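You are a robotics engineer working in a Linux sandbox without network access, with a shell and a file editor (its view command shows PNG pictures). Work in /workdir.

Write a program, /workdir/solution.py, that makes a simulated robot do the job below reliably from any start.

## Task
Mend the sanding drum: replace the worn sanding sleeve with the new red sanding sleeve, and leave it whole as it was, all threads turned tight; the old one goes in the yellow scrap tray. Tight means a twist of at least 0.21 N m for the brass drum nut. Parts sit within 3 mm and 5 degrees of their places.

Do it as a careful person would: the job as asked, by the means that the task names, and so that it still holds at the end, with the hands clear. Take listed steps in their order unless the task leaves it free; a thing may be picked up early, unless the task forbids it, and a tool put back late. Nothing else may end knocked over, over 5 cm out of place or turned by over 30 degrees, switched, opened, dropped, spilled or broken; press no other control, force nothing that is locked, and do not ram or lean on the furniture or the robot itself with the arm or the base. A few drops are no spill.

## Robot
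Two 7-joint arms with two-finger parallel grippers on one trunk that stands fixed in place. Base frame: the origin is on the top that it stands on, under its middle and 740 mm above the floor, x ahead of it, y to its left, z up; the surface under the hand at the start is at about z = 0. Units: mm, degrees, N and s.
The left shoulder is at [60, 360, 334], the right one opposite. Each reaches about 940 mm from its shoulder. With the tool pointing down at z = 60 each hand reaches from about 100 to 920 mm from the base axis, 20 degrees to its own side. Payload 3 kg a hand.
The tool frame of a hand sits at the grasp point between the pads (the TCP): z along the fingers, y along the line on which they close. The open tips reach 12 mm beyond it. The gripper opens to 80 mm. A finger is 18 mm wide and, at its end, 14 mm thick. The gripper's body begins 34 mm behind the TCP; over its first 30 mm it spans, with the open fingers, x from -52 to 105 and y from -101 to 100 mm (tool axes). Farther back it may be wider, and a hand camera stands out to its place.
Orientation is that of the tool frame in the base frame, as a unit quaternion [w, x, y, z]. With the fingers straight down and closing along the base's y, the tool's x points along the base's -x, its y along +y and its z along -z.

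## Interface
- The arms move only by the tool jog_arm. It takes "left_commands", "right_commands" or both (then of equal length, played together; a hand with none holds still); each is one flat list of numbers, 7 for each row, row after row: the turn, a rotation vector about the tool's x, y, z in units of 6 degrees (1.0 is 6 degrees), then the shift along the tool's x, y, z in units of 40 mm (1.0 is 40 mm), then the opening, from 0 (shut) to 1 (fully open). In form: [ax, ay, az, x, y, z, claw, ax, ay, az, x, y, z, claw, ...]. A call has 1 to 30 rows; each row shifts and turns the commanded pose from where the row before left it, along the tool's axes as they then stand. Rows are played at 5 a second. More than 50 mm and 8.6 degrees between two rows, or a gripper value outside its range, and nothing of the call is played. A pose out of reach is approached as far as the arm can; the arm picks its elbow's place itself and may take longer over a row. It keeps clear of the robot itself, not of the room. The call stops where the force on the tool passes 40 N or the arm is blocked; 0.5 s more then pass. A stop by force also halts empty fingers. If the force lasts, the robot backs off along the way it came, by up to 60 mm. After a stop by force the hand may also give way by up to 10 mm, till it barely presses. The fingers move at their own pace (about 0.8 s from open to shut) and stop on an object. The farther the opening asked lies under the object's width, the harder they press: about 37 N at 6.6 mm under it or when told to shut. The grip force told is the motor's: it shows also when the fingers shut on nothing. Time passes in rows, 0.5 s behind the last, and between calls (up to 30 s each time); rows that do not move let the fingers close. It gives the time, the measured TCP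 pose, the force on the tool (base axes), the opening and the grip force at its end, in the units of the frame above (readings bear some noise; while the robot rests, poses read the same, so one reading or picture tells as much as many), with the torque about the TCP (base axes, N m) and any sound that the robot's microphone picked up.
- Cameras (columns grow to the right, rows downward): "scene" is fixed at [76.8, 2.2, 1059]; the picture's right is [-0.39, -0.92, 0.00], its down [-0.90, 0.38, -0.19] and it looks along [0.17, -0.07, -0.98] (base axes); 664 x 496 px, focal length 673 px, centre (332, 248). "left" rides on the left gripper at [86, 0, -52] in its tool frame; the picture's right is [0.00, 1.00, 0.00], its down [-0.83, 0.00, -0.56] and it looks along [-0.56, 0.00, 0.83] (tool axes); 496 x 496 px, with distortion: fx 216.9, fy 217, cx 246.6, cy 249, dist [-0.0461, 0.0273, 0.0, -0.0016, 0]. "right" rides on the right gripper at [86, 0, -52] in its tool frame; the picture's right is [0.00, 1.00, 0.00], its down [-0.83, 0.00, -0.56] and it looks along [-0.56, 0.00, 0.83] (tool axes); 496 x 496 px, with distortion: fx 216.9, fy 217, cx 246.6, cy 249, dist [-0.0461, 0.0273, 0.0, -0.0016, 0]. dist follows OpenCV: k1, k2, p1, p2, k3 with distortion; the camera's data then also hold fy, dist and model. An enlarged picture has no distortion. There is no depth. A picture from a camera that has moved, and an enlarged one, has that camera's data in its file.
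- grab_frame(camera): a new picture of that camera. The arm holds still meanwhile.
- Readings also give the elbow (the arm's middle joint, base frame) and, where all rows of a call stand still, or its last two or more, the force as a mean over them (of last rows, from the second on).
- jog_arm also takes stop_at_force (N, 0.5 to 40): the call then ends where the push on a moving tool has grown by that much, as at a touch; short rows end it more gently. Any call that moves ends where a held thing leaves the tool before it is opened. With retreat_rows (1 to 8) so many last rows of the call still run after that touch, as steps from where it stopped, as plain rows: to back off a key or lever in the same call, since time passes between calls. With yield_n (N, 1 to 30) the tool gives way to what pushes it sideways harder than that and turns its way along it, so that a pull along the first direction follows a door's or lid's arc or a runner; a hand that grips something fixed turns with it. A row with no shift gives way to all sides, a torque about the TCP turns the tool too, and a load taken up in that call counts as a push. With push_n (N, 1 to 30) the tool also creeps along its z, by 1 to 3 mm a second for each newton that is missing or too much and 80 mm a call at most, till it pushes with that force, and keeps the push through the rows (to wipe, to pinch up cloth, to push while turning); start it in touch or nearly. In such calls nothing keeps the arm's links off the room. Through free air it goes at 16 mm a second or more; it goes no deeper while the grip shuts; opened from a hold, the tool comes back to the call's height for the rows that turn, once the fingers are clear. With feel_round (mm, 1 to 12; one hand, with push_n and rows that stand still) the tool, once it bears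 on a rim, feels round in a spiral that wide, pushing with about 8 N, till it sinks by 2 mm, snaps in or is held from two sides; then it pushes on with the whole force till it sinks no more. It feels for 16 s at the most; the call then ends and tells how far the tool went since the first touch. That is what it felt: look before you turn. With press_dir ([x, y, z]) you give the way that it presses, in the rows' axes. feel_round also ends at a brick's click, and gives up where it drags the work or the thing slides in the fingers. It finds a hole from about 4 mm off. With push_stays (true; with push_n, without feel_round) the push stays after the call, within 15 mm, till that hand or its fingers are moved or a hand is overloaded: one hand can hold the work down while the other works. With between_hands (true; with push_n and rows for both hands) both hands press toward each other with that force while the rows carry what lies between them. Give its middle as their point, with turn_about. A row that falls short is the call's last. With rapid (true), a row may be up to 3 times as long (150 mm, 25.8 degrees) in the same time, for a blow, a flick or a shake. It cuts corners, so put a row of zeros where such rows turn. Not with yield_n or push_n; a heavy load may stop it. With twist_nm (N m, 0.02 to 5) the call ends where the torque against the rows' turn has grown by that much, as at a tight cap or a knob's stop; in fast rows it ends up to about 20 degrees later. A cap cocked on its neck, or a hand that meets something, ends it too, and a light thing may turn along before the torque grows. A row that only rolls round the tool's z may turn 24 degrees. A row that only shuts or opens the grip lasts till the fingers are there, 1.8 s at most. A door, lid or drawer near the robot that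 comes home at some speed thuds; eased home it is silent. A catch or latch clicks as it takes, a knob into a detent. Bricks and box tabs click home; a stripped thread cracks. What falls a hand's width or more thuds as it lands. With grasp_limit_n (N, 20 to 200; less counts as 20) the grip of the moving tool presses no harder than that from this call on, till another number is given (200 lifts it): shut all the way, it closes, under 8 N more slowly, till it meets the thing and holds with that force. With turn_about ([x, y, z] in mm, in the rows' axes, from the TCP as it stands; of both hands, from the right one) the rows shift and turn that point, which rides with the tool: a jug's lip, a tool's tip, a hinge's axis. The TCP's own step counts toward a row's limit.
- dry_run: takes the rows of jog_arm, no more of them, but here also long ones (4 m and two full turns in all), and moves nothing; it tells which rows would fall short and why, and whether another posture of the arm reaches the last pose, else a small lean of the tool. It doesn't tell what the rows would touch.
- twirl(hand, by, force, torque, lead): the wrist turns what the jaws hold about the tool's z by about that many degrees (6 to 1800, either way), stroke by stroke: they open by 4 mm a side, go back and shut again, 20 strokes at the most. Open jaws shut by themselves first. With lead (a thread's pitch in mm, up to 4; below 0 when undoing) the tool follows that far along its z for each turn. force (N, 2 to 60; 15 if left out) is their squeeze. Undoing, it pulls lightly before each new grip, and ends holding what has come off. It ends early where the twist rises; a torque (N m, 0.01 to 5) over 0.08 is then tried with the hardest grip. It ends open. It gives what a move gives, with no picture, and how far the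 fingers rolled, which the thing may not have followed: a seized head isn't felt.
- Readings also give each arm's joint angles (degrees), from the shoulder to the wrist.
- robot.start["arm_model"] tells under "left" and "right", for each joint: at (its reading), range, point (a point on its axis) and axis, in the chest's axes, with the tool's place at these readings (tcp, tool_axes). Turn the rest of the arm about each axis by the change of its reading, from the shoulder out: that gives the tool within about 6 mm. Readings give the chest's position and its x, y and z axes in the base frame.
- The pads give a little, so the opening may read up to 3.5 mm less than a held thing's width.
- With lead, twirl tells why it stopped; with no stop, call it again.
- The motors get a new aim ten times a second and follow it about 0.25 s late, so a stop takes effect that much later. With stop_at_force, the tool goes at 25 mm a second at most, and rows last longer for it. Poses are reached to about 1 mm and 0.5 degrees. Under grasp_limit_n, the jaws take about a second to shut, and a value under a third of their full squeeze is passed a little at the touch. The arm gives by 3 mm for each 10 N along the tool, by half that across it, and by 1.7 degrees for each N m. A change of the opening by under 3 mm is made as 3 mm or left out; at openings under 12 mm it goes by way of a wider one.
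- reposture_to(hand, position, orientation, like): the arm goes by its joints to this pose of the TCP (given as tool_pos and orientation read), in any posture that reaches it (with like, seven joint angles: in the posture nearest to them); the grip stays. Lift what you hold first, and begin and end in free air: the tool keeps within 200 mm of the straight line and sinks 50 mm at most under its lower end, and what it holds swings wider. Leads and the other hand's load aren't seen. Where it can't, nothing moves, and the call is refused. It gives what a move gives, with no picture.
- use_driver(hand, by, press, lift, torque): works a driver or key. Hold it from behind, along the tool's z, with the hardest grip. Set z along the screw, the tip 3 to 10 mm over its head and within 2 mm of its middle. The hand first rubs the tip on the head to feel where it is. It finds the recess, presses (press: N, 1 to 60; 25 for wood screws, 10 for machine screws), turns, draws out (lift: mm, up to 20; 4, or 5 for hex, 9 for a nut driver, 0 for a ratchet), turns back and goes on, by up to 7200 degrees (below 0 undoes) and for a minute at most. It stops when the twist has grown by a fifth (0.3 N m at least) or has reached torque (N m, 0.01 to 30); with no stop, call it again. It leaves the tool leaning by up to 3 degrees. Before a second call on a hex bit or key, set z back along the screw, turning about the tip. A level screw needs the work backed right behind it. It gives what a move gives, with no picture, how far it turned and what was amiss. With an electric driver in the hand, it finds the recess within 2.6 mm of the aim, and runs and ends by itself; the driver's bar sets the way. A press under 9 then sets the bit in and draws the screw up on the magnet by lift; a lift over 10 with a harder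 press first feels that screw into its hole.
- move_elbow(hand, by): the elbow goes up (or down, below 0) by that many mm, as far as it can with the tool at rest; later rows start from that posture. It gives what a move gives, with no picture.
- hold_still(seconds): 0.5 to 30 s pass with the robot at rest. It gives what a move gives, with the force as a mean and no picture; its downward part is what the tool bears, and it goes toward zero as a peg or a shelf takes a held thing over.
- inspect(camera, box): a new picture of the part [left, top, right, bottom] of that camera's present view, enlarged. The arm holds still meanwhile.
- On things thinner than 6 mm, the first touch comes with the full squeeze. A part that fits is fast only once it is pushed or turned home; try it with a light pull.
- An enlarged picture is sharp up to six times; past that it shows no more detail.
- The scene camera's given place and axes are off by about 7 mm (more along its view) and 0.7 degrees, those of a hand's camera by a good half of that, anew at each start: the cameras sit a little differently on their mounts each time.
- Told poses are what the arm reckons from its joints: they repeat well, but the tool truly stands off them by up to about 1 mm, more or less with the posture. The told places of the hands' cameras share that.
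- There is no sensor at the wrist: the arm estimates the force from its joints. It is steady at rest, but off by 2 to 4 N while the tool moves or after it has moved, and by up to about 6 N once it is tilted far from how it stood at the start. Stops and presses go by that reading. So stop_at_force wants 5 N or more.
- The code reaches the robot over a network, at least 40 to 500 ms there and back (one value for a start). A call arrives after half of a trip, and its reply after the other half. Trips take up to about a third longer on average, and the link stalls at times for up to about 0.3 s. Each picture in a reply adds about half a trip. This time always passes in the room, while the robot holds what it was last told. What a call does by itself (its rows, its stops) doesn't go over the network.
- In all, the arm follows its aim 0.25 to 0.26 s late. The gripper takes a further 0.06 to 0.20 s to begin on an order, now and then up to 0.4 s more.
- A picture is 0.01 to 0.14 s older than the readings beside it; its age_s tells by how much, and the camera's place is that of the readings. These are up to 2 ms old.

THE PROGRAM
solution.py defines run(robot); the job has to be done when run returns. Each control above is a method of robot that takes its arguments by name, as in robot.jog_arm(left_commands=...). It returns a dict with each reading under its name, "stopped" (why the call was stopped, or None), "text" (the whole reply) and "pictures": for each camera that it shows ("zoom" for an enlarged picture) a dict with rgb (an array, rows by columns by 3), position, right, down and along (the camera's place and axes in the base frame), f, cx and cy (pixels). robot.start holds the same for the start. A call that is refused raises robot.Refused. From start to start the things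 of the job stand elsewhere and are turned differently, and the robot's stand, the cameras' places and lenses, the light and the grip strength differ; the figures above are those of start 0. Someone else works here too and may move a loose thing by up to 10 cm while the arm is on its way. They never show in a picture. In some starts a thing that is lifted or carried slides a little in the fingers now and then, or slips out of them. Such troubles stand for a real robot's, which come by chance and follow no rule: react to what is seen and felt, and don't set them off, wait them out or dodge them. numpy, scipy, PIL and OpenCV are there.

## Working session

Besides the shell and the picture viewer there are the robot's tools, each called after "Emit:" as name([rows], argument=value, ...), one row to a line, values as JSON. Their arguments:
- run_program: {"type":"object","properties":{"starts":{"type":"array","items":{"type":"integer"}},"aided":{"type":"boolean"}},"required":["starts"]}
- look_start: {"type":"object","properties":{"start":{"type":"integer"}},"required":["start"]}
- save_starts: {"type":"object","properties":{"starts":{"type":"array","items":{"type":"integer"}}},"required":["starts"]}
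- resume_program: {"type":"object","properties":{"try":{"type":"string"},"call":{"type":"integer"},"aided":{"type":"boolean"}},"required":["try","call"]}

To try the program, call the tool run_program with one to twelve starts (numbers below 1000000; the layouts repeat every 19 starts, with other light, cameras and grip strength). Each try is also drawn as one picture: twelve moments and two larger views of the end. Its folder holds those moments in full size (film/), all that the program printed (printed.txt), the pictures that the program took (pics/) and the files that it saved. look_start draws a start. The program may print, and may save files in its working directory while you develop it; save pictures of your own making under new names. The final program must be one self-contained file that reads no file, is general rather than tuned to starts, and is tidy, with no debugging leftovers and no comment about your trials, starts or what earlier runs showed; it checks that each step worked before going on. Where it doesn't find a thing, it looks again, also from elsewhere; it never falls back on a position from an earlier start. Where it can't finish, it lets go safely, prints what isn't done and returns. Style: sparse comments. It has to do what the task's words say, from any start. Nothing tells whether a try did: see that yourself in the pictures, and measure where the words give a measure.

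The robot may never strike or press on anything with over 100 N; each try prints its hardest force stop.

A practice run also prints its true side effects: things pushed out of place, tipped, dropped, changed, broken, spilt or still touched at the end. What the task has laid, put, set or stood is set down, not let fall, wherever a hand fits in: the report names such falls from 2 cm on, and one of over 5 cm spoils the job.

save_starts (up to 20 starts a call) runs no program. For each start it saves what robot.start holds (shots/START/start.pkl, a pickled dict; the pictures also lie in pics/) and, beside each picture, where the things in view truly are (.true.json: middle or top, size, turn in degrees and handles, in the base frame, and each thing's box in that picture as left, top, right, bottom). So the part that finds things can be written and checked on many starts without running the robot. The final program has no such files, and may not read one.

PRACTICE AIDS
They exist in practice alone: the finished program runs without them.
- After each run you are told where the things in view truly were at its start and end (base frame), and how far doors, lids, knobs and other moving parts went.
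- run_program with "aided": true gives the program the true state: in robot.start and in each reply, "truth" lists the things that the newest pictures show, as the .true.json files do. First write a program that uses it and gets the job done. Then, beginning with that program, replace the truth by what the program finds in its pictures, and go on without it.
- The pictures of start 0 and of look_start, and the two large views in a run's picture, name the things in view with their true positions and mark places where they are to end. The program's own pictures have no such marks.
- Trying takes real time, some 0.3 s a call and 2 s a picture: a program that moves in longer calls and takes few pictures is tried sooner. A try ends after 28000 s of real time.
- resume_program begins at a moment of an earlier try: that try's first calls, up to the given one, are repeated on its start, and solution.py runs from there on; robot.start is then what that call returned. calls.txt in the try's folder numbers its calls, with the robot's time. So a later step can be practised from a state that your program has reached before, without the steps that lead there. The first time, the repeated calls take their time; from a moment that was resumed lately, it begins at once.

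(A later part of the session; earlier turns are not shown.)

```bash
cd /workdir; cat > dev/p1_motion.py <<'EOF'
"""Replaces the worn sleeve of a sanding drum that stands in a vice."""
import math
from dataclasses import dataclass

import cv2
import numpy as np
from scipy import ndimage
from scipy.optimize import least_squares
from scipy.spatial.transform import Rotation

UP = np.array([0.0, 0.0, 1.0])

# Sizes of the kit in mm; heights are above the bench.
BOARD_Z = 12.0
TRAY_FLOOR_Z, TRAY_RIM_Z, TRAY_HALF = 16.0, 42.0, 65.0
CORE_TOP_Z, STUD_TOP_Z = 111.0, 141.0
PITCH = 1.25


class Trouble(Exception):
    """A step that did not work."""


@dataclass(frozen=True)
class Part:
    name: str
    radius: float
    height: float
    grip_width: float
    grip_depth: float  # of the TCP under the top face
    squeeze: float
    seat_z: float  # of the top face when it is on the drum


NUT = Part("nut", 15.0, 17.0, 30.0, 4.0, 200, 140.0)
WASHER = Part("washer", 27.0, 12.0, 20.0, -3.8, 200, 123.0)
WORN = Part("worn sleeve", 27.0, 50.0, 54.0, 0.0, 22, 110.0)
RED = Part("red sleeve", 27.0, 50.0, 54.0, 3.0, 22, 110.0)


@dataclass
class Pose:
    """A round part: the middle of its top face and its axis."""
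    top: np.ndarray
    axis: np.ndarray

    @property
    def tilt(self):
        return angle(self.axis, UP)

    def moved(self, pos, rot):
        return Pose(pos + rot @ self.top, rot @ self.axis)

    def seen_from(self, pos, rot):
        return Pose(rot.T @ (self.top - pos), rot.T @ self.axis)


def upright(xy, z):
    return Pose(np.array([xy[0], xy[1], z], float), UP)


def unit(v):
    return np.asarray(v, float) / np.linalg.norm(v)


def angle(a, b):
    return math.degrees(math.acos(np.clip(a @ b, -1, 1)))


def turn(degrees):
    return Rotation.from_rotvec(degrees, degrees=True).as_matrix()


def rotvec(rot):
    return Rotation.from_matrix(rot).as_rotvec(degrees=True)


def swing(a, b):
    """The shortest rotation that takes direction a to direction b."""
    normal = np.cross(a, b)
    size = np.linalg.norm(normal)
    return turn(normal / size * angle(a, b)) if size > 1e-9 else np.eye(3)


def down(yaw):
    return turn([0, 0, yaw]) @ np.diag([-1.0, 1.0, -1.0])


class Arm:
    def __init__(self, robot, side, state):
        self.robot, self.side, self.state = robot, side, state
        self.sign = 1 if side == "left" else -1
        self.shoulder = np.array(state["arm_model"][side]["point"][0][:2])
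        self.opening = 80.0

    def reading(self, name):
        return self.state[f"{self.side}_{name}"]

    @property
    def pos(self):
        return np.array(self.reading("tool_pos"), float)

    @property
    def rot(self):
        w, x, y, z = self.reading("orientation")
        return Rotation.from_quat([x, y, z, w]).as_matrix()

    @property
    def width(self):
        return self.reading("gripper_width")

    @property
    def force(self):
        return np.array(self.reading("force"), float)

    def call(self, name, **args):
        reply = getattr(self.robot, name)(**args)
        self.state.update(reply)
        return reply

    def reach(self, pos):
        return np.linalg.norm(pos[:2] - self.shoulder)

    def easy_yaw(self, pos):
        """The yaw at which the last joint is in the middle of its range."""
        dx, dy = pos[:2] - self.shoulder
        return math.degrees(math.atan2(dy, dx)) - 45 * self.sign

    def split(self, pos, rot):
        """An orientation as a lean and a yaw that the last joint allows."""
        lean = swing(-UP, rot[:, 2])
        flat = lean.T @ rot
        middle = self.easy_yaw(pos)
        yaw = math.degrees(math.atan2(-flat[1, 0], -flat[0, 0]))
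        return rotvec(lean), middle + (yaw - middle + 180) % 360 - 180

    def rows(self, poses, step=45.0, swivel=7.5):
        out = []
        pos, rot = self.pos, self.rot
        for goal, goal_rot in poses:
            origin = pos
            (lean0, yaw0), (lean1, yaw1) = self.split(pos, rot), self.split(goal, goal_rot)
            count = math.ceil(max(1, np.linalg.norm(goal - pos) / step,
                                  math.hypot(np.linalg.norm(lean1 - lean0), yaw1 - yaw0) / swivel))
            for t in np.arange(1, count + 1) / count:
                p = origin + t * (goal - origin)
                r = turn(lean0 + t * (lean1 - lean0)) @ down(yaw0 + t * (yaw1 - yaw0))
                out.append([*rotvec(rot.T @ r) / 6, *rot.T @ (p - pos) / 40])
                pos, rot = p, r
        return out

    def commands(self, rows):
        claw = min(max(self.opening / 80, 0.0), 1.0)
        return {f"{self.side}_commands": [float(v) for row in rows for v in (*row, claw)]}

    def jog(self, rows, **options):
        """Plays the rows; gives the reason if they were stopped."""
        for i in range(0, len(rows), 30):
            stopped = self.call("jog_arm", **self.commands(rows[i:i + 30]), **options)["stopped"]
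            if stopped:
                return stopped
        return None

    def can_follow(self, poses):
        rows = self.rows(poses, step=110.0, swivel=25.0)
        try:
            return "fall short" not in self.robot.dry_run(**self.commands(rows))["text"]
        except self.robot.Refused:
            return False

    def move(self, pos, rot=None, step=45.0, **options):
        return self.jog(self.rows([(pos, self.rot if rot is None else rot)], step), **options)

    def settle(self, pos, rot, within=0.35):
        for _ in range(4):
            if np.linalg.norm(self.pos - pos) < within and np.linalg.norm(rotvec(self.rot.T @ rot)) < 0.5:
                break
            self.move(pos, rot)

    def jaws(self, opening, **options):
        self.opening = opening
        return self.jog([[0.0] * 6], **options)

    def roll(self, degrees, step=23.0, **options):
        count = math.ceil(abs(degrees) / step)
        return self.jog([[0, 0, degrees / count / 6, 0, 0, 0]] * count, **options)


EOF
cat > dev/p3_plan.py <<'EOF'
def box_points(x, y, z, spacing=12.0):
    axes = [np.linspace(lo, hi, math.ceil((hi - lo) / spacing) + 1) for lo, hi in (x, y, z)]
    points = np.stack(np.meshgrid(*axes), -1).reshape(-1, 3)
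    return points[((points == points.min(0)) | (points == points.max(0))).any(1)]


HAND_BODY = np.vstack([box_points((-52, 36), (-101, 101), (-110, -34), 15),
                       box_points((36, 105), (-22, 22), (-80, -34)),
                       box_points((-50, 50), (-50, 50), (-260, -110), 25)])


def hand_points(opening):
    half = opening / 2
    finger = np.vstack([box_points((-9, 9), (half, half + 14), (-10, 12), 8),
                        box_points((-10, 10), (half + 4, half + 36), (-34, -10), 8)])
    return np.vstack([finger, finger * [1, -1, 1]])


def cylinder_gap(points, pose, radius, height):
    offset = points - pose.top
    along = offset @ pose.axis
    out = np.linalg.norm(offset - along[:, None] * pose.axis, axis=1) - radius
    over = np.maximum(along, -height - along)
    return np.hypot(np.maximum(out, 0), np.maximum(over, 0)) + np.minimum(np.maximum(out, over), 0)


class Bench:
    """Where the things were last seen, and how much room they leave."""

    def __init__(self):
        self.drum = None
        self.tray = None
        self.back_x = None
        self.loose = {}

    def gap(self, points, ignore=None):
        gaps = [cylinder_gap(points, upright(self.drum, STUD_TOP_Z), 28, 141),
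                cylinder_gap(points, upright(self.drum, 56), 112, 56),
                cylinder_gap(points, upright(self.tray, TRAY_RIM_Z), 88, TRAY_RIM_Z),
                (self.back_x + 10 + 0.42 * points[:, 2] - points[:, 0]) * 0.92]
        gaps += [cylinder_gap(points, pose, part.radius, part.height)
                 for part, pose in self.loose.items() if part != ignore]
        return min(g.min() for g in gaps)

    def hand_gap(self, pos, rot, opening, ignore=None):
        body = HAND_BODY @ rot.T + pos
        fingers = hand_points(opening) @ rot.T + pos
        return min(self.gap(np.vstack([body, fingers]), ignore), body[:, 2].min() - BOARD_Z)


EOF
cat > dev/hook.py <<'EOF'


import pickle, builtins
_LOG = open('log.txt', 'w')
DATA, TRUTH = [], {}
def log(*a):
    _LOG.write(' '.join(str(np.round(x, 2)) if isinstance(x, (np.ndarray, float)) else str(x) for x in a) + '\n'); _LOG.flush()
def note_truth(r):
    for x in r.get('truth') or []:
        if 'centre' in x:
            old = TRUTH.get(x['name'])
            if old and old['centre'] != x['centre'] and not any(k in x['name'] for k in ('nut', 'washer', 'worn', 'red')): log('MOVED', x['name'], old['centre'], x['centre'])
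            TRUTH[x['name']] = x
def brief():
    return ' '.join(f"{k}{[int(v) for v in TRUTH[n]['centre']]}t{TRUTH[n]['tilt']}" for k, n in (('N', 'brass drum nut'), ('W', 'drum washer'), ('O', 'worn sanding sleeve'), ('R', 'new red sanding sleeve')) if n in TRUTH)
_call = Arm.call
def call(self, name, **args):
    r = _call(self, name, **args)
    note_truth(r)
    extra = {k: v for k, v in args.items() if 'commands' not in k}
    lines = [l for l in r['text'].split('\n') if not l.startswith(('left', 'right', 'chest', 'time'))]
    if name in ('inspect', 'grab_frame'):
        pic = dict(next(iter(r['pictures'].values())))
        pic['rgb'] = cv2.imencode('.png', pic['rgb'])[1]
        DATA.append(dict(side=self.side, pos=self.pos, rot=self.rot, pic=pic, truth=dict(TRUTH), width=self.width, tag=getattr(self, 'tag', ''), camera=args['camera']))
        log('   pic', len(DATA) - 1, getattr(self, 'tag', ''))
    else:
        log(f"{self.state['time']:.0f}", self.side[0], name[:5], extra or '', 'p', self.pos, 'F', self.force, 'Mz', self.reading('moment')[2], 'w', self.width, 'q', [int(v) for v in self.reading('joint angles')], brief(), '|'.join(lines)[:160])
    return r
Arm.call = call
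_run = run
def run(robot):
    note_truth(robot.start)
    try:
        _run(robot)
    finally:
        pickle.dump(DATA, open('data.pkl', 'wb'))
EOF
cat > dev/e6.py <<'EOF'
BLUE = Part("blue sleeve", 27.0, 50.0, 54.0, 3.0, 22, 110.0)
NAMES = {NUT: 'brass drum nut', WASHER: 'drum washer', WORN: 'worn sanding sleeve', RED: 'new red sanding sleeve', BLUE: 'blue sanding sleeve'}
def true_pose(part):
    t = TRUTH[NAMES[part]]
    a = turn([0, -t['tilt'], 0]) @ UP if (part is RED and t['tilt'] > 8) else UP
    return Pose(np.array(t['centre']) + a * part.height / 2 + ([0, 0, .3] if part is NUT else 0), a)
def snap(a, tag, P=None, half=45):
    a.tag = tag
    if P is None: return a.call('grab_frame', camera=a.side)
    d = a.rot.T @ (P - a.pos) - [86, 0, -52]
    z = d @ [-.562, 0, .827]
    h = max(42, half * 217 / z)
    u, v = np.clip([248 + 217 * d[1] / z, 248 + 217 * (d @ [-.827, 0, -.562]) / z], h, 496 - h)
    return a.call('inspect', camera=a.side, box=[int(u - h), int(v - h), int(u + h), int(v + h)])
def run(robot):
    st = dict(robot.start)
    L, R = Arm(robot, 'left', st), Arm(robot, 'right', st)
    def rest(a):
        if a.pos[2] < 300: a.move(np.array([*a.pos[:2], max(a.pos[2], 200)]))
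        a.move(np.array([470, 360 * a.sign, 400.]), down(0))
    def over(a, pos, rot, z=200):
        a.jog(a.rows([(np.array([*a.pos[:2], max(a.pos[2], z)]), a.rot), (np.array([*pos[:2], max(pos[2], z)]), rot), (pos, rot)]))
    L.move(np.array([260, 200, 400.]), down(0)); snap(L, 'survey'); rest(L)
    R.move(np.array([260, -130, 400.]), down(0)); snap(R, 'survey'); rest(R)
    B = Bench()
    B.drum = np.array(TRUTH['brass drum nut']['centre'][:2]); B.tray = np.array(TRUTH['yellow scrap tray']['centre'][:2])
    board = np.array(TRUTH['sanding drum board']['centre'][:2]); B.back_x = board[0] + 120
    B.loose = {RED: true_pose(RED), BLUE: true_pose(BLUE)}
    def spot(a, part):
        best = None
        for x in np.arange(-80, 81, 16):
            for y in np.arange(-270, 271, 18):
                p = np.array([*(board + [x, y]), BOARD_Z + part.height - part.grip_depth])
                if not 340 < a.reach(p) < 680 or B.gap(p[None]) < part.radius + 5: continue
                for dy in range(-120, 121, 30):
                    yaw = a.easy_yaw(p) + dy
                    g = B.hand_gap(p, down(yaw), part.grip_width + 16)
                    sc = min(g, 25) - np.linalg.norm(p[:2] - B.drum) / 30 - abs(dy) / 100
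                    if best is None or sc > best[0]: best = (sc, g, p, yaw)
        return best or (-99, -99, None, 0)
    opts = []
    for a in (L, R):
        s1 = spot(a, WASHER)
        if s1[2] is None: continue
        B.loose[WASHER] = upright(s1[2], 24); s2 = spot(a, NUT); del B.loose[WASHER]
        log(a.side, s1, s2)
        opts.append((min(s1[0], s2[0]), a, s1, s2))
    _, A, sw, sn = max(opts, key=lambda o: o[0])
    def at(z): return np.array([*B.drum, z], float)
    def grab(a, part, pose, rot, tag):
        g = pose.top - pose.axis * part.grip_depth
        a.opening = min(80, part.grip_width + 22)
        over(a, g - rot[:, 2] * 45, rot)
        snap(a, tag + ' look', pose.top - pose.axis * part.height / 2, 60)
        now = true_pose(part)
        if np.linalg.norm(now.top - pose.top) > 3:
            log('MOVED part', part.name, pose.top, now.top); return grab(a, part, now, rot, tag)
        a.move(g - rot[:, 2] * 18, rot); a.move(g, rot, step=4, stop_at_force=8); a.settle(g, rot)
        a.jaws(0, grasp_limit_n=part.squeeze)
    def carry(a, part, pos, rot, tag, z=200):
        a.move(a.pos + [0, 0, 25], step=6)
        a.move(np.array([*a.pos[:2], z]), step=20)
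        snap(a, tag + ' lifted', a.pos + a.rot[:, 2] * 15, 55)
        over(a, pos, rot, z)
        snap(a, tag + ' held', a.pos + a.rot[:, 2] * 15, 55)
    def park(a, part, p, rot, tag, z=200):
        carry(a, part, p + [0, 0, 15], rot, tag, z)
        a.move(p - [0, 0, 5], rot, step=2, stop_at_force=6)
        a.jaws(min(80, part.grip_width + 16)); a.move(a.pos + [0, 0, 60]); snap(a, tag + ' parked', p, 60)
    def mount(a, part, tag, rot, gap, z=200):
        held = true_pose(part); off = a.rot.T @ (held.top - a.pos); off[:2] = 0
        carry(a, part, at(STUD_TOP_Z + part.height + 8), rot, tag, z)
        snap(a, tag + ' stud', at(125), 45)
        a.settle(at(STUD_TOP_Z + part.height + 4), rot)
        a.move(at(part.seat_z - part.grip_depth + gap), rot, step=2, stop_at_force=7)
        snap(a, tag + ' mounted', at(120), 55)
    # nut off
    mid = A.easy_yaw(at(0))
    grab(A, NUT, true_pose(NUT), down(mid - 140), 'nut')
    for k in range(14):
        if k == 0:
            for _ in range(4): A.roll(-5)
            A.roll(-260)
        else: A.roll(-280)
        if k >= 6:
            z0 = A.pos
            if not A.move(z0 + [0, 0, 5], step=1, stop_at_force=8): break
            A.move(z0)
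        A.jaws(40); A.roll(280)
        A.move(at(136 + (k + 1) * 280 / 360 * PITCH + .5), down(mid - 140)); A.jaws(0)
    park(A, NUT, sn[2], down(sn[3]), 'nut', 175)
    grab(A, WASHER, true_pose(WASHER), down(mid), 'washer')
    park(A, WASHER, sw[2], down(sw[3]), 'washer', 175)
    if A is L: rest(L)
    grab(R, WORN, true_pose(WORN), down(R.easy_yaw(at(0))), 'worn')
    t = np.array([*TRUTH['yellow scrap tray']['centre'][:2], 66.])
    park(R, WORN, t, down(R.easy_yaw(t)), 'worn', 205)
    rest(R)
    over(L, np.array([300, -40, 250.]), down(-90)); snap(L, 'red far')
    pose = true_pose(RED); c = []
    for pitch in (0, 15, -15, 30, -30, 45):
        for yaw in range(-240, 70, 15):
            rot = swing(UP, pose.axis) @ down(yaw) @ turn([0, pitch, 0])
            g = pose.top - pose.axis * 3
            gap = B.hand_gap(g, rot, 76, RED)
            if gap > 4: c.append((abs(pitch) - min(gap, 15) + abs(yaw - L.easy_yaw(g)) / 30, pitch, yaw, rot))
    for sc, pitch, yaw, rot in sorted(c, key=lambda o: o[0]):
        pre = g - rot[:, 2] * 45
        if L.can_follow([(np.array([*pre[:2], 200]), rot), (pre, rot), (g, rot), (np.array([*g[:2], 205]), rot)]): break
    else: log('no grasp'); return
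    log('red grasp', pitch, yaw)
    grab(L, RED, pose, rot, 'red')
    mount(L, RED, 'red', down(L.easy_yaw(at(0))) @ turn([0, pitch, 0]), 2, 205)
    L.jaws(76); L.move(L.pos + [0, 0, 70]); snap(L, 'red seated', at(110), 55)
    if A is R: rest(L)
    grab(A, WASHER, true_pose(WASHER), down(sw[3]), 'washer2')
    mount(A, WASHER, 'washer2', down(mid), -3, 175)
    A.jaws(40); A.move(A.pos + [0, 0, 50]); snap(A, 'washer seated', at(123), 45)
    grab(A, NUT, true_pose(NUT), down(sn[3]), 'nut2')
    mount(A, NUT, 'nut2', down(mid + 140), 0, 175)
    for k in range(14):
        z = A.pos[2]
        stop = A.roll(280, step=23 if k < 7 else 8, twist_nm=0.2)
        if stop: break
        A.jaws(40); A.roll(-280)
        A.move(at(true_pose(NUT).top[2] - 5), down(mid + 140)); A.jaws(0)
    A.call('hold_still', seconds=0.5)
    A.jaws(40); A.call('hold_still', seconds=0.5)
    A.move(A.pos + [0, 0, 50]); snap(A, 'nut seated', at(135), 45)
    rest(A)
EOF
cat dev/p1_motion.py dev/p3_plan.py dev/e6.py dev/hook.py > solution.py
```

```text
(no output)
```

Emit:
run_program(starts=[0,7,12], aided=true)

```text
start 0: the program ran to its end; ended at 312 s after 183 calls; force stops 0; side effects: none; picture: runs/007_start0/film.png
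truly, at the start (base frame, mm): sanding drum middle [319.0, -49.0, 77.0], turned -74.0 degrees; new red sanding sleeve middle [198.0, -227.0, 37.0], turned 91.0 degrees; drum washer middle [316.0, -39.0, 117.0], turned -74.0 degrees; brass drum nut middle [316.0, -39.0, 131.0], turned -74.0 degrees; worn sanding sleeve middle [316.0, -39.0, 85.0], turned -74.0 degrees; yellow scrap tray top [310.0, 205.0, 16.0], turned -90.0 degrees; sanding drum leaflet middle [581.0, 60.0, 133.0], turned -83.0 degrees; blue sanding sleeve middle [350.0, -270.0, 37.0], turned -90.0 degrees; yellow scrap tray middle [310.0, 205.0, 27.0], turned -90.0 degrees
truly, at the end (base frame, mm): sanding drum middle [319.0, -49.0, 77.0], turned -74.0 degrees; new red sanding sleeve middle [317.0, -38.0, 85.0], turned 109.0 degrees; drum washer middle [316.0, -39.0, 117.0], turned -80.0 degrees; brass drum nut middle [316.0, -39.0, 139.0], turned -62.0 degrees; worn sanding sleeve middle [311.0, 204.0, 41.0], turned -59.0 degrees; yellow scrap tray top [310.0, 205.0, 16.0], turned -90.0 degrees; blue sanding sleeve middle [350.0, -270.0, 37.0], turned -90.0 degrees; yellow scrap tray middle [310.0, 205.0, 27.0], turned -90.0 degrees

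start 7: the program ran to its end; ended at 291 s after 297 calls; force stops 0; side effects: none; picture: runs/007_start7/film.png
truly, at the start (base frame, mm): sanding drum middle [286.0, -111.0, 77.0], turned -74.0 degrees; new red sanding sleeve middle [151.0, -250.0, 37.0], turned -101.0 degrees; drum washer middle [283.0, -100.0, 117.0], turned -74.0 degrees; brass drum nut middle [283.0, -100.0, 131.0], turned -74.0 degrees; worn sanding sleeve middle [283.0, -100.0, 85.0], turned -74.0 degrees; blue sanding sleeve middle [300.0, -320.0, 37.0], turned -90.0 degrees; sanding drum leaflet middle [538.0, -144.0, 133.0], turned -94.0 degrees
truly, at the end (base frame, mm): sanding drum middle [286.0, -110.0, 77.0], turned -74.0 degrees; new red sanding sleeve middle [157.0, -248.0, 37.0], turned -104.0 degrees; drum washer middle [282.0, -100.0, 117.0], turned -76.0 degrees; brass drum nut middle [283.0, -100.0, 138.0], turned -174.0 degrees; worn sanding sleeve middle [260.0, 156.0, 41.0], turned -55.0 degrees; yellow scrap tray top [260.0, 155.0, 16.0], turned -90.0 degrees; sanding drum leaflet middle [538.0, -144.0, 133.0], turned -94.0 degrees; blue sanding sleeve middle [300.0, -320.0, 37.0], turned -90.0 degrees

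start 12: the program ran to its end; ended at 279 s after 240 calls; force stops 0; side effects: none; picture: runs/007_start12/film.png
truly, at the start (base frame, mm): sanding drum middle [328.0, -40.0, 77.0], turned -42.0 degrees; new red sanding sleeve middle [174.0, -246.0, 33.0], turned 67.0 degrees; drum washer middle [320.0, -32.0, 117.0], turned -42.0 degrees; brass drum nut middle [320.0, -32.0, 131.0], turned -42.0 degrees; worn sanding sleeve middle [320.0, -32.0, 85.0], turned -42.0 degrees; yellow scrap tray top [310.0, 205.0, 16.0], turned -90.0 degrees; sanding drum leaflet middle [574.0, -66.0, 133.0], turned -96.0 degrees; blue sanding sleeve middle [350.0, -270.0, 37.0], turned -90.0 degrees; yellow scrap tray middle [310.0, 205.0, 27.0], turned -90.0 degrees
truly, at the end (base frame, mm): sanding drum middle [328.0, -40.0, 77.0], turned -42.0 degrees; new red sanding sleeve middle [321.0, -33.0, 85.0], turned 84.0 degrees; drum washer middle [320.0, -32.0, 117.0], turned -36.0 degrees; brass drum nut middle [320.0, -32.0, 139.0], turned -32.0 degrees; worn sanding sleeve middle [310.0, 204.0, 41.0], turned -27.0 degrees; yellow scrap tray top [310.0, 205.0, 16.0], turned -90.0 degrees; blue sanding sleeve middle [350.0, -270.0, 37.0], turned -90.0 degrees; yellow scrap tray middle [310.0, 205.0, 27.0], turned -90.0 degrees; sanding drum leaflet middle [574.0, -66.0, 133.0], turned -96.0 degrees
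```

```bash
cd /workdir; cut -c1-250 runs/007_start0/log.txt | grep -v "^   pic" | sed -E 's/ +/ /g; s/ q \[[^]]*\]//' | awk 'NR<22 || NR>44' | head -150
```

```text
2 l jog_a p [259.5 199.5 399.5] F [-0.7 -0.3 0.9] Mz 0.01 w 80.0 N[316, -39, 131]t0 W[316, -39, 117]t0 O[316, -39, 85]t0 R[198, -227, 37]t0 
5 l jog_a p [470.8 361.5 398.8] F [-0.9 0. -1.9] Mz 0.11 w 80.0 N[316, -39, 131]t0 W[316, -39, 117]t0 O[316, -39, 85]t0 R[198, -227, 37]t0 
7 r jog_a p [ 259.4 -130.2 400.2] F [-0.8 1.4 -0.2] Mz 0.05 w 80.0 N[316, -39, 131]t0 W[316, -39, 117]t0 O[316, -39, 85]t0 R[198, -227, 37]t0 
10 r jog_a p [ 470.7 -359.8 397.5] F [-1.3 1.7 -0.2] Mz -0.05 w 80.0 N[316, -39, 131]t0 W[316, -39, 117]t0 O[316, -39, 85]t0 R[198, -227, 37]t0 
left (np.float64(0.6551860487504528), np.float64(5.799999999999997), array([ 342. , -182. , 27.8]), -77.51225615753279) (np.float64(-1.4588239605428592), np.float64(3.0), array([358., 88., 25.]), -87.38831862210162)
right (np.float64(-0.11950966623324905), np.float64(5.799999999999997), array([230. , 106. , 27.8]), 84.95768325510636) (np.float64(-4.659197589203432), np.float64(0.3728110665036616), array([358., 106., 25.]), 102.40169581672131)
18 l jog_a p [335. 9. 224.6] F [-0.3 1.6 0.4] Mz 0.16 w 51.9 N[316, -39, 131]t0 W[316, -39, 117]t0 O[316, -39, 85]t0 R[198, -227, 37]t0 
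20 l jog_a p [316. -39.5 181.2] F [-0.1 -0.5 0. ] Mz 0.06 w 51.9 N[316, -39, 131]t0 W[316, -39, 117]t0 O[316, -39, 85]t0 R[198, -227, 37]t0 
21 l jog_a p [316.9 -39.3 154.1] F [-1.7 -0.4 -0.3] Mz 0.07 w 51.9 N[316, -39, 131]t0 W[316, -39, 117]t0 O[316, -39, 85]t0 R[198, -227, 37]t0 
23 l jog_a {'stop_at_force': 8} p [315.9 -39.1 136.2] F [-1. 1.5 -1.3] Mz -0.02 w 51.9 N[316, -39, 131]t0 W[316, -39, 117]t0 O[316, -39, 85]t0 R[198, -227, 37]t0 
24 l jog_a p [316.1 -39. 135.1] F [-1.6 1. -2.4] Mz -0.03 w 51.9 N[316, -39, 131]t0 W[316, -39, 117]t0 O[316, -39, 85]t0 R[198, -227, 37]t0 
25 l jog_a p [315.8 -39. 136.2] F [-1.1 1. -1.8] Mz 0.0 w 51.9 N[316, -39, 131]t0 W[316, -39, 117]t0 O[316, -39, 85]t0 R[198, -227, 37]t0 
26 l jog_a p [315.8 -39. 136.1] F [-1. 1.1 -1. ] Mz -0.02 w 51.9 N[316, -39, 131]t0 W[316, -39, 117]t0 O[316, -39, 85]t0 R[198, -227, 37]t0 
28 l jog_a p [316. -39. 135.] F [-1.2 2. -1. ] Mz 0.02 w 51.9 N[316, -39, 131]t0 W[316, -39, 117]t0 O[316, -39, 85]t0 R[198, -227, 37]t0 
29 l jog_a {'grasp_limit_n': 200} p [316.1 -38.9 135. ] F [ 0.3 2.1 -1.1] Mz 0.15 w 29.0 N[316, -39, 131]t0 W[316, -39, 117]t0 O[316, -39, 85]t0 R[198, -227, 37]t0 
30 l jog_a p [316.1 -39. 135. ] F [-0.1 1.6 -0.5] Mz 0.03 w 28.7 N[316, -39, 131]t0 W[316, -39, 117]t0 O[316, -39, 85]t0 R[198, -227, 37]t0 
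31 l jog_a p [316.1 -39. 135.1] F [-0.6 0.6 0. ] Mz -0.02 w 28.7 N[316, -39, 131]t0 W[316, -39, 117]t0 O[316, -39, 85]t0 R[198, -227, 37]t0 
32 l jog_a p [316.2 -39. 135.1] F [-1.3 0.7 0. ] Mz 0.06 w 28.7 N[316, -39, 132]t0 W[316, -39, 117]t0 O[316, -39, 85]t0 R[198, -227, 37]t0 
34 l jog_a p [316.2 -38.9 135.1] F [-2.4 1.2 1.1] Mz 0.05 w 28.7 N[316, -39, 132]t0 W[316, -39, 117]t0 O[316, -39, 85]t0 R[198, -227, 37]t0 
37 l jog_a p [315.6 -39. 136. ] F [-3.9 2.7 3.1] Mz 0.06 w 28.7 N[316, -39, 132]t0 W[316, -39, 117]t0 O[316, -39, 85]t0 R[198, -227, 37]t0 
39 l jog_a p [315.6 -39. 136. ] F [ 0.3 -0.2 -1.5] Mz 0.04 w 39.7 N[316, -39, 132]t0 W[316, -39, 117]t0 O[316, -39, 85]t0 R[198, -227, 37]t0 
93 l jog_a p [315.8 -39. 142.4] F [-2.3 1.4 3.5] Mz 0.04 w 29.3 N[316, -39, 137]t0 W[316, -39, 117]t0 O[316, -39, 85]t0 R[198, -227, 37]t0 
94 l jog_a p [316.2 -39.2 141.4] F [-1.6 -0.4 1.3] Mz 0.04 w 40.3 N[316, -39, 137]t0 W[316, -39, 117]t0 O[316, -39, 85]t0 R[198, -227, 37]t0 
98 l jog_a p [315.4 -39.6 141.6] F [-0.4 0.6 -0.7] Mz 0.14 w 40.3 N[316, -39, 137]t0 W[316, -39, 117]t0 O[316, -39, 85]t0 R[198, -227, 37]t0 
99 l jog_a p [316. -38.7 142.5] F [-0.2 0.8 -1. ] Mz -0.04 w 40.3 N[316, -39, 137]t0 W[316, -39, 117]t0 O[316, -39, 85]t0 R[198, -227, 37]t0 
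100 l jog_a p [316. -38.8 142.5] F [ 0.2 0.8 -1. ] Mz -0.04 w 28.7 N[316, -39, 137]t0 W[316, -39, 117]t0 O[316, -39, 85]t0 R[198, -227, 37]t0 
104 l jog_a p [316.3 -38.7 143.6] F [-1.2 0. 2.4] Mz -0.07 w 28.7 N[316, -39, 138]t0 W[317, -39, 117]t0 O[316, -39, 85]t0 R[198, -227, 37]t0 
106 l jog_a {'stop_at_force': 8} p [316.3 -38.7 143.6] F [-0.3 -0.7 -1.1] Mz -0.08 w 28.7 N[316, -39, 138]t0 W[317, -39, 117]t0 O[316, -39, 85]t0 R[198, -227, 37]t0 stopped in row 5 (left hand): the force on the tool ch
107 l jog_a p [316.3 -38.7 143.6] F [-0.1 -0.5 -0.6] Mz -0.08 w 28.7 N[316, -39, 138]t0 W[317, -39, 117]t0 O[316, -39, 85]t0 R[198, -227, 37]t0 
108 l jog_a p [316.3 -38.6 143.5] F [ 0. -0.3 -0.7] Mz -0.1 w 39.7 N[316, -39, 138]t0 W[317, -39, 117]t0 O[316, -39, 85]t0 R[198, -227, 37]t0 
112 l jog_a p [316. -38.8 143.8] F [ 0.3 -0.2 -0.2] Mz -0.01 w 39.7 N[316, -39, 138]t0 W[317, -39, 117]t0 O[316, -39, 85]t0 R[198, -227, 37]t0 
113 l jog_a p [316.2 -39. 142.5] F [ 1. 0. -0.3] Mz 0.02 w 39.7 N[316, -39, 138]t0 W[317, -39, 117]t0 O[316, -39, 85]t0 R[198, -227, 37]t0 
114 l jog_a p [316.2 -39. 142.7] F [ 0.9 0. -0.2] Mz 0.02 w 29.3 N[316, -39, 138]t0 W[317, -39, 117]t0 O[316, -39, 85]t0 R[198, -227, 37]t0 
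118 l jog_a p [316.4 -38.7 143.2] F [-1.3 -1.4 -1. ] Mz -0.03 w 29.3 N[317, -39, 139]t0 W[317, -39, 117]t0 O[316, -39, 85]t0 R[198, -227, 37]t0 
120 l jog_a {'stop_at_force': 8} p [316.5 -38.6 147.3] F [-0.9 -0.9 -2. ] Mz -0.05 w 29.3 N[317, -38, 143]t0 W[317, -39, 117]t0 O[316, -39, 85]t0 R[198, -227, 37]t0 
121 l jog_a p [316.8 -38.9 172.6] F [-0.6 0.4 -1.9] Mz -0.07 w 29.3 N[317, -38, 168]t0 W[317, -39, 117]t0 O[316, -39, 85]t0 R[198, -227, 37]t0 
122 l jog_a p [316.4 -38.8 175.4] F [-0.5 0.3 -0.9] Mz -0.09 w 29.3 N[317, -39, 171]t0 W[317, -39, 117]t0 O[316, -39, 85]t0 R[198, -227, 37]t0 
128 l jog_a p [357.4 88.7 40.6] F [-0.5 0.4 -0.7] Mz -0.02 w 29.3 N[358, 89, 36]t0 W[317, -39, 117]t0 O[316, -39, 85]t0 R[198, -227, 37]t0 
132 l jog_a {'stop_at_force': 6} p [357.9 87.8 25. ] F [-0.7 0. 0.8] Mz 0.09 w 29.3 N[358, 88, 21]t0 W[317, -39, 117]t0 O[316, -39, 85]t0 R[198, -227, 37]t0 stopped in row 10 (left hand): the force on the tool c
133 l jog_a p [357.9 87.7 24.9] F [-0.8 -0.6 0.4] Mz 0.08 w 46.4 N[358, 88, 21]t0 W[317, -39, 117]t0 O[316, -39, 85]t0 R[198, -227, 37]t0 
134 l jog_a p [357.9 87.4 85.1] F [-0.2 0.6 -0.5] Mz 0.13 w 46.4 N[358, 88, 21]t0 W[317, -39, 117]t0 O[316, -39, 85]t0 R[198, -227, 37]t0 
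137 l jog_a p [317.2 -39.5 171.5] F [-0.3 0.9 -1.6] Mz 0.08 w 42.3 N[358, 88, 21]t0 W[317, -39, 117]t0 O[316, -39, 85]t0 R[198, -227, 37]t0 
139 l jog_a p [317.8 -38.3 145.1] F [-0.3 -0.7 -0.4] Mz 0.13 w 42.3 N[358, 88, 21]t0 W[317, -39, 117]t0 O[316, -39, 85]t0 R[198, -227, 37]t0 
141 l jog_a {'stop_at_force': 8} p [316.6 -39.7 126.6] F [-0.3 -0.9 -0.3] Mz 0.04 w 42.3 N[358, 88, 21]t0 W[317, -39, 117]t0 O[316, -39, 85]t0 R[198, -227, 37]t0 
142 l jog_a p [317. -38.6 126.4] F [-0.7 -0.7 -0.3] Mz -0.06 w 42.3 N[358, 88, 21]t0 W[317, -38, 117]t0 O[316, -39, 85]t0 R[198, -227, 37]t0 
143 l jog_a p [316.5 -39.6 126.4] F [-0.5 -0.7 -0.3] Mz -0.02 w 42.3 N[358, 88, 21]t0 W[317, -38, 117]t0 O[316, -39, 85]t0 R[198, -227, 37]t0 
144 l jog_a p [317. -38.4 127.5] F [-0.7 -0.8 -0.9] Mz 0.04 w 42.3 N[358, 88, 21]t0 W[317, -38, 117]t0 O[316, -39, 85]t0 R[198, -227, 37]t0 
145 l jog_a p [316.4 -39.5 126.7] F [-0.4 -1.4 -0.3] Mz 0.06 w 42.3 N[358, 88, 21]t0 W[317, -38, 117]t0 O[316, -39, 85]t0 R[198, -227, 37]t0 
147 l jog_a {'grasp_limit_n': 200} p [316.7 -39.3 126.6] F [-1.2 -1.3 -0.4] Mz 0.05 w 20.0 N[358, 88, 21]t0 W[317, -39, 117]t0 O[316, -39, 85]t0 R[198, -227, 37]t0 
149 l jog_a p [316.7 -39.1 151.7] F [-1.1 -0.7 -2.4] Mz 0.02 w 20.0 N[358, 88, 21]t0 W[317, -38, 142]t0 O[316, -39, 85]t0 R[198, -227, 37]t0 
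150 l jog_a p [317.2 -38.8 174.3] F [-0.3 0.7 -0.7] Mz -0.09 w 20.0 N[358, 88, 21]t0 W[318, -38, 165]t0 O[316, -39, 85]t0 R[198, -227, 37]t0 
153 l jog_a p [ 341.8 -182.7 42.8] F [-0.2 -0.1 -0.1] Mz 0.08 w 20.0 N[358, 88, 21]t0 W[342, -182, 33]t0 O[316, -39, 85]t0 R[198, -227, 37]t0 
157 l jog_a {'stop_at_force': 6} p [ 342.3 -181.6 27.2] F [-1.2 -0.5 0.5] Mz 0.18 w 20.0 N[358, 88, 21]t0 W[342, -181, 18]t0 O[316, -39, 85]t0 R[198, -227, 37]t0 stopped in row 11 (left hand): the force on the too
158 l jog_a p [ 342.3 -181.6 27.2] F [-1.2 -0.8 0.3] Mz 0.18 w 36.0 N[358, 88, 21]t0 W[343, -181, 18]t0 O[316, -39, 85]t0 R[198, -227, 37]t0 
159 l jog_a p [ 341.6 -181.4 87.8] F [ 0.4 0.7 -1.3] Mz 0.03 w 36.0 N[358, 88, 21]t0 W[343, -181, 18]t0 O[316, -39, 85]t0 R[198, -227, 37]t0 
162 l jog_a p [ 342.3 -181.1 200. ] F [-0.6 0.2 -0.6] Mz -0.2 w 36.0 N[358, 88, 21]t0 W[343, -181, 18]t0 O[316, -39, 85]t0 R[198, -227, 37]t0 
165 l jog_a p [471. 360.7 398.4] F [0.7 0. 1. ] Mz -0.1 w 36.0 N[358, 88, 21]t0 W[343, -181, 18]t0 O[316, -39, 85]t0 R[198, -227, 37]t0 
169 r jog_a p [315.6 -39. 154.6] F [0. 0.5 0.4] Mz 0.2 w 76.0 N[358, 88, 21]t0 W[343, -181, 18]t0 O[316, -39, 85]t0 R[198, -227, 37]t0 
171 r jog_a p [316.3 -38.9 128.5] F [-0.2 1.5 1.7] Mz 0.06 w 76.0 N[358, 88, 21]t0 W[343, -181, 18]t0 O[316, -39, 85]t0 R[198, -227, 37]t0 
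173 r jog_a {'stop_at_force': 8} p [316.4 -39.3 109.8] F [-1.1 2. 0.9] Mz 0.13 w 76.0 N[358, 88, 21]t0 W[343, -181, 18]t0 O[316, -39, 85]t0 R[198, -227, 37]t0 
174 r jog_a p [315.2 -38.9 109.9] F [-1.3 2.1 0.7] Mz 0.01 w 76.0 N[358, 88, 21]t0 W[343, -181, 18]t0 O[316, -39, 85]t0 R[198, -227, 37]t0 
175 r jog_a p [316.2 -39.3 109.7] F [-0.9 2.3 0. ] Mz 0.11 w 76.0 N[358, 88, 21]t0 W[343, -181, 18]t0 O[316, -39, 85]t0 R[198, -227, 37]t0 
176 r jog_a p [316.3 -39.5 109.7] F [-1.1 2.2 -0.1] Mz 0.09 w 76.0 N[358, 88, 21]t0 W[343, -181, 18]t0 O[316, -39, 85]t0 R[198, -227, 37]t0 
177 r jog_a p [315.6 -37.9 110.6] F [-0.4 2.3 0. ] Mz 0.09 w 76.0 N[358, 88, 21]t0 W[343, -181, 18]t0 O[316, -39, 85]t0 R[198, -227, 37]t0 
179 r jog_a {'grasp_limit_n': 22} p [315.7 -37.9 110.6] F [-0.5 2.4 0. ] Mz 0.09 w 52.2 N[358, 88, 21]t0 W[343, -181, 18]t0 O[316, -39, 85]t0 R[198, -227, 37]t0 
181 r jog_a p [315.5 -38.1 135.4] F [0.3 1. 1.5] Mz -0.15 w 52.2 N[358, 88, 21]t0 W[343, -181, 18]t0 O[316, -39, 110]t0 R[198, -227, 37]t0 
183 r jog_a p [315.6 -38.2 205. ] F [-0.3 1.1 -0.5] Mz -0.2 w 52.2 N[358, 88, 21]t0 W[343, -181, 18]t0 O[316, -39, 180]t0 R[198, -227, 37]t0 
187 r jog_a p [310.3 205.7 80.9] F [-0.5 1.7 -0.1] Mz 0.14 w 52.2 N[358, 88, 21]t0 W[343, -181, 18]t0 O[311, 205, 56]t0 R[198, -227, 37]t0 
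190 r jog_a {'stop_at_force': 6} p [310.1 204.4 66.5] F [-0.1 1.5 0.8] Mz 0.05 w 52.2 N[358, 88, 21]t0 W[343, -181, 18]t0 O[311, 204, 41]t0 R[198, -227, 37]t0 stopped in row 10 (right hand): the force on the tool 
192 r jog_a p [310.2 204.4 66.4] F [0.1 1.7 0.1] Mz 0.06 w 70.2 N[358, 88, 21]t0 W[343, -181, 18]t0 O[311, 204, 41]t0 R[198, -227, 37]t0 
193 r jog_a p [310.1 203.6 126.4] F [-1.1 1.5 0.2] Mz -0.14 w 70.2 N[358, 88, 21]t0 W[343, -181, 18]t0 O[311, 204, 41]t0 R[198, -227, 37]t0 
195 r jog_a p [309.7 204.3 200.1] F [0.3 0.5 0.7] Mz 0.1 w 70.2 N[358, 88, 21]t0 W[343, -181, 18]t0 O[311, 204, 41]t0 R[198, -227, 37]t0 
199 r jog_a p [ 469.3 -360.8 400.7] F [-0.3 1.6 -0.4] Mz 0.01 w 70.2 N[358, 88, 21]t0 W[343, -181, 18]t0 O[311, 204, 41]t0 R[198, -227, 37]t0 
202 l jog_a p [300.4 -40. 249.6] F [1.1 1.1 0.8] Mz 0.0 w 36.0 N[358, 88, 21]t0 W[343, -181, 18]t0 O[311, 204, 41]t0 R[198, -227, 37]t0 
red grasp 0 -120
207 l jog_a p [ 198.3 -228. 104.4] F [-0.9 -0.3 0.1] Mz 0.11 w 76.0 N[358, 88, 21]t0 W[343, -181, 18]t0 O[311, 204, 41]t0 R[198, -227, 37]t0 
209 l jog_a p [ 198.1 -226.2 76.7] F [-0.8 0.3 -0.2] Mz -0.08 w 76.0 N[358, 88, 21]t0 W[343, -181, 18]t0 O[311, 204, 41]t0 R[198, -227, 37]t0 
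211 l jog_a {'stop_at_force': 8} p [ 197.2 -226.6 59.3] F [ 0.8 -0.2 0.2] Mz -0.01 w 76.0 N[358, 88, 21]t0 W[343, -181, 18]t0 O[311, 204, 41]t0 R[198, -227, 37]t0 
212 l jog_a p [ 198.6 -227.3 59.5] F [-0.2 -0.3 0. ] Mz -0.03 w 76.0 N[358, 88, 21]t0 W[343, -181, 18]t0 O[311, 204, 41]t0 R[198, -227, 37]t0 
213 l jog_a p [ 198.2 -227.4 58.5] F [ 0.4 -0.2 -0.7] Mz 0.0 w 76.0 N[358, 88, 21]t0 W[343, -181, 18]t0 O[311, 204, 41]t0 R[198, -227, 37]t0 
214 l jog_a p [ 197. -227. 59.7] F [ 0.6 1.3 -0.6] Mz 0.1 w 76.0 N[358, 88, 21]t0 W[343, -181, 18]t0 O[311, 204, 41]t0 R[198, -227, 37]t0 
215 l jog_a p [ 198.2 -227.3 58.3] F [ 0.6 2. -0.4] Mz 0.07 w 76.0 N[358, 88, 21]t0 W[343, -181, 18]t0 O[311, 204, 41]t0 R[198, -227, 37]t0 
218 l jog_a {'grasp_limit_n': 22} p [ 198.4 -227.1 58.5] F [-0.3 1.4 0.2] Mz 0.02 w 49.9 N[358, 88, 21]t0 W[343, -181, 18]t0 O[311, 204, 41]t0 R[198, -227, 37]t0 
220 l jog_a p [ 198.5 -227. 83.9] F [0.3 0.6 0.7] Mz 0.09 w 49.6 N[358, 88, 21]t0 W[343, -181, 18]t0 O[311, 204, 41]t0 R[199, -227, 63]t0 
222 l jog_a p [ 198.4 -226.6 204.6] F [ 0.6 -0.4 0.2] Mz -0.13 w 49.6 N[358, 88, 21]t0 W[343, -181, 18]t0 O[311, 204, 41]t0 R[198, -227, 183]t0 
225 l jog_a p [316.9 -39. 199. ] F [-0.8 1. -0.5] Mz 0.06 w 49.6 N[358, 88, 21]t0 W[343, -181, 18]t0 O[311, 204, 41]t0 R[317, -39, 178]t0 
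227 l jog_a p [315.5 -39.9 194.6] F [-0.2 0.3 0.1] Mz -0.01 w 49.6 N[358, 88, 21]t0 W[343, -181, 18]t0 O[311, 204, 41]t0 R[315, -40, 173]t0 
228 l jog_a p [315.5 -38.8 195.7] F [-0.8 0. -0.7] Mz -0.03 w 49.6 N[358, 88, 21]t0 W[343, -181, 18]t0 O[311, 204, 41]t0 R[316, -39, 174]t0 
229 l jog_a p [316.5 -39.4 194.6] F [-1. 0.3 -0.6] Mz 0.03 w 49.6 N[358, 88, 21]t0 W[343, -181, 18]t0 O[311, 204, 41]t0 R[317, -39, 173]t0 
230 l jog_a p [315.9 -39.1 195.3] F [ 0.4 -0.3 -1.4] Mz -0.05 w 49.6 N[358, 88, 21]t0 W[343, -181, 18]t0 O[311, 204, 41]t0 R[316, -39, 174]t1 
236 l jog_a {'stop_at_force': 7} p [315.9 -38.8 154. ] F [-0.1 0.9 -0.9] Mz 0.18 w 51.9 N[358, 88, 21]t0 W[343, -181, 18]t0 O[311, 204, 41]t0 R[316, -39, 133]t1 stopped in row 23 (left hand): the force on the tool cha
238 l jog_a p [315.9 -38.7 153.9] F [-0.1 1.1 -1.1] Mz 0.18 w 76.6 N[358, 88, 21]t0 W[343, -181, 18]t0 O[311, 204, 41]t0 R[317, -38, 85]t0 
239 l jog_a p [315.9 -38.3 224.6] F [-0.8 -0.2 -0.2] Mz 0.01 w 76.6 N[358, 88, 21]t0 W[343, -181, 18]t0 O[311, 204, 41]t0 R[317, -38, 85]t0 
244 l jog_a p [ 343.1 -181.4 72.5] F [0.3 0.6 0. ] Mz -0.03 w 41.8 N[358, 88, 21]t0 W[343, -181, 18]t0 O[311, 204, 41]t0 R[317, -38, 85]t0 
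245 l jog_a p [ 343.1 -180.4 45.8] F [ 0.1 -0.9 -0.2] Mz 0.08 w 41.8 N[358, 88, 21]t0 W[343, -181, 18]t0 O[311, 204, 41]t0 R[317, -38, 85]t0 
247 l jog_a {'stop_at_force': 8} p [ 342.7 -180.8 27.5] F [-0.9 0.7 -0.5] Mz 0.14 w 41.8 N[358, 88, 21]t0 W[343, -181, 18]t0 O[311, 204, 41]t0 R[317, -38, 85]t0 
248 l jog_a p [ 342.7 -180.7 27.6] F [-0.9 0.1 0.3] Mz 0.07 w 41.8 N[358, 88, 21]t0 W[343, -181, 18]t0 O[311, 204, 41]t0 R[317, -38, 85]t0 
249 l jog_a p [ 343.3 -182. 27.9] F [-1.1 0.3 -0.4] Mz -0.02 w 41.8 N[358, 88, 21]t0 W[343, -181, 18]t0 O[311, 204, 41]t0 R[317, -38, 85]t0 
250 l jog_a p [ 342.8 -180.8 27.9] F [-1.8 -0.3 -0.4] Mz -0.06 w 41.8 N[358, 88, 21]t0 W[343, -181, 18]t0 O[311, 204, 41]t0 R[317, -38, 85]t0 
252 l jog_a {'grasp_limit_n': 200} p [ 342.9 -180.7 27.7] F [-1.2 -0.2 -1.1] Mz -0.11 w 20.0 N[358, 88, 21]t0 W[343, -181, 18]t0 O[311, 204, 41]t0 R[317, -38, 85]t0 
254 l jog_a p [ 342.8 -180.5 52.9] F [-1. -0.8 -2.1] Mz -0.05 w 20.0 N[358, 88, 21]t0 W[343, -180, 43]t0 O[311, 204, 41]t0 R[317, -38, 85]t0 
256 l jog_a p [ 343.2 -180.8 174.2] F [ 0. 1.3 -0.1] Mz 0.01 w 20.0 N[358, 88, 21]t0 W[343, -181, 164]t0 O[311, 204, 41]t0 R[317, -38, 85]t0 
259 l jog_a p [316.8 -38.7 161. ] F [ 0. 0.8 -0.8] Mz 0.08 w 20.0 N[358, 88, 21]t0 W[317, -39, 151]t0 O[311, 204, 41]t0 R[317, -38, 85]t0 
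261 l jog_a p [315.7 -39.4 157.7] F [ 0.6 0.7 -0.1] Mz 0.18 w 20.0 N[358, 88, 21]t0 W[316, -39, 148]t0 O[311, 204, 41]t0 R[317, -38, 85]t0 
262 l jog_a p [316.2 -38.7 157.1] F [ 1.1 0.5 -1.1] Mz 0.2 w 20.0 N[358, 88, 21]t0 W[316, -39, 147]t0 O[311, 204, 41]t0 R[317, -38, 85]t0 
263 l jog_a p [316.1 -38.7 156.4] F [ 1. 0.5 -0.4] Mz 0.25 w 20.0 N[358, 88, 21]t0 W[316, -39, 147]t0 O[311, 204, 41]t0 R[317, -38, 85]t0 
264 l jog_a p [316.3 -39.1 157.7] F [ 0.8 0.6 -1. ] Mz 0.15 w 20.0 N[358, 88, 21]t0 W[316, -39, 148]t0 O[311, 204, 41]t0 R[317, -38, 85]t0 
269 l jog_a {'stop_at_force': 7} p [317. -39.3 126.8] F [-0.8 0.8 0. ] Mz 0.13 w 20.0 N[358, 88, 21]t0 W[317, -39, 117]t0 O[311, 204, 41]t0 R[317, -38, 85]t0 stopped in row 17 (left hand): the force on the tool chan
271 l jog_a p [315.9 -39. 126.7] F [-0.8 0.5 -0.4] Mz 0.13 w 40.0 N[358, 88, 21]t0 W[316, -39, 117]t0 O[311, 204, 41]t0 R[317, -38, 85]t0 
273 l jog_a p [315.6 -39.2 176.3] F [ 0.2 1.8 -1. ] Mz -0.03 w 40.0 N[358, 88, 21]t0 W[316, -39, 117]t0 O[311, 204, 41]t0 R[317, -38, 85]t0 
276 l jog_a p [358.4 88.5 70.8] F [ 1.5 0.3 -0.2] Mz 0.09 w 51.9 N[358, 88, 21]t0 W[316, -39, 117]t0 O[311, 204, 41]t0 R[317, -38, 85]t0 
277 l jog_a p [358.2 87.2 44.4] F [ 0.8 -1. 0.6] Mz 0.17 w 51.9 N[358, 88, 21]t0 W[316, -39, 117]t0 O[311, 204, 41]t0 R[317, -38, 85]t0 
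279 l jog_a {'stop_at_force': 8} p [358. 88.1 26.1] F [0.1 0.8 0.2] Mz 0.11 w 51.9 N[358, 88, 21]t0 W[316, -39, 117]t0 O[311, 204, 41]t0 R[317, -38, 85]t0 
281 l jog_a {'grasp_limit_n': 200} p [358. 88.1 25.3] F [0.5 0.5 0. ] Mz 0.12 w 29.3 N[358, 88, 21]t0 W[316, -39, 117]t0 O[311, 204, 41]t0 R[317, -38, 85]t0 
283 l jog_a p [357.9 88.5 50.5] F [ 0. 0.1 -0.5] Mz -0.03 w 29.3 N[358, 88, 46]t0 W[316, -39, 117]t0 O[311, 204, 41]t0 R[317, -38, 85]t0 
285 l jog_a p [358.1 89.2 175.7] F [ 0.3 -0.2 -1.9] Mz -0.11 w 29.3 N[358, 89, 171]t0 W[316, -39, 117]t0 O[311, 204, 41]t0 R[317, -38, 85]t0 
291 l jog_a p [315.9 -39.9 165.7] F [ 0.1 0.4 -0.5] Mz 0.02 w 29.3 N[316, -39, 161]t0 W[316, -39, 117]t0 O[311, 204, 41]t0 R[317, -38, 85]t0 
293 l jog_a p [316.6 -39.2 162.6] F [ 0.4 0.4 -0.9] Mz 0.12 w 29.3 N[317, -39, 158]t1 W[316, -39, 117]t0 O[311, 204, 41]t0 R[317, -38, 85]t0 
294 l jog_a p [315.6 -38.6 162.3] F [ 0.4 0.1 -1. ] Mz 0.09 w 29.3 N[316, -38, 158]t1 W[316, -39, 117]t0 O[311, 204, 41]t0 R[317, -38, 85]t0 
295 l jog_a p [315.4 -38.6 161.9] F [ 0.5 0.3 -0.8] Mz 0.17 w 29.3 N[316, -38, 157]t0 W[316, -39, 117]t0 O[311, 204, 41]t0 R[317, -38, 85]t0 
296 l jog_a p [316.9 -39.3 161.6] F [0.1 0.2 0.4] Mz 0.11 w 29.3 N[317, -39, 157]t0 W[316, -39, 117]t0 O[311, 204, 41]t0 R[317, -38, 85]t0 
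299 l jog_a {'stop_at_force': 7} p [316. -39.1 143.9] F [ 0.7 -1.2 -1.2] Mz 0.01 w 29.3 N[316, -39, 139]t0 W[316, -39, 117]t0 O[311, 204, 41]t0 R[317, -38, 85]t0 stopped in row 11 (left hand): the force on the tool cha
302 l jog_a {'twist_nm': 0.2} p [315.9 -38.7 143.7] F [ 0.9 0.8 -1. ] Mz 0.15 w 29.3 N[316, -39, 139]t0 W[316, -39, 117]t0 O[311, 204, 41]t0 R[317, -38, 85]t0 stopped in row 4 (left hand): the torque grew by the amount 
303 l hold_ {'seconds': 0.5} p [315.9 -38.7 143.7] F [ 1.2 0.9 -1.5] Mz 0.14 w 29.3 N[316, -39, 139]t0 W[316, -39, 117]t0 O[311, 204, 41]t0 R[317, -38, 85]t0 
304 l jog_a p [315.9 -38.7 143.6] F [ 1.1 0.6 -1.5] Mz 0.12 w 40.3 N[316, -39, 139]t0 W[316, -39, 117]t0 O[311, 204, 41]t0 R[317, -38, 85]t0 
306 l hold_ {'seconds': 0.5} p [315.9 -38.7 143.7] F [ 1.2 0.7 -1.5] Mz 0.12 w 40.3 N[316, -39, 139]t0 W[316, -39, 117]t0 O[311, 204, 41]t0 R[317, -38, 85]t0 
307 l jog_a p [315.4 -38.2 194.1] F [-0.1 -0.4 -0.7] Mz 0.08 w 40.3 N[316, -39, 139]t0 W[316, -39, 117]t0 O[311, 204, 41]t0 R[317, -38, 85]t0 
309 l jog_a p [315.9 -38.6 200. ] F [-0.7 -1. -1.2] Mz 0.01 w 40.3 N[316, -39, 139]t0 W[316, -39, 117]t0 O[311, 204, 41]t0 R[317, -38, 85]t0 
312 l jog_a p [469.9 359.9 399.8] F [ 0.3 0.8 -1.5] Mz -0.09 w 40.3 N[316, -39, 139]t0 W[316, -39, 117]t0 O[311, 204, 41]t0 R[317, -38, 85]t0 
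```

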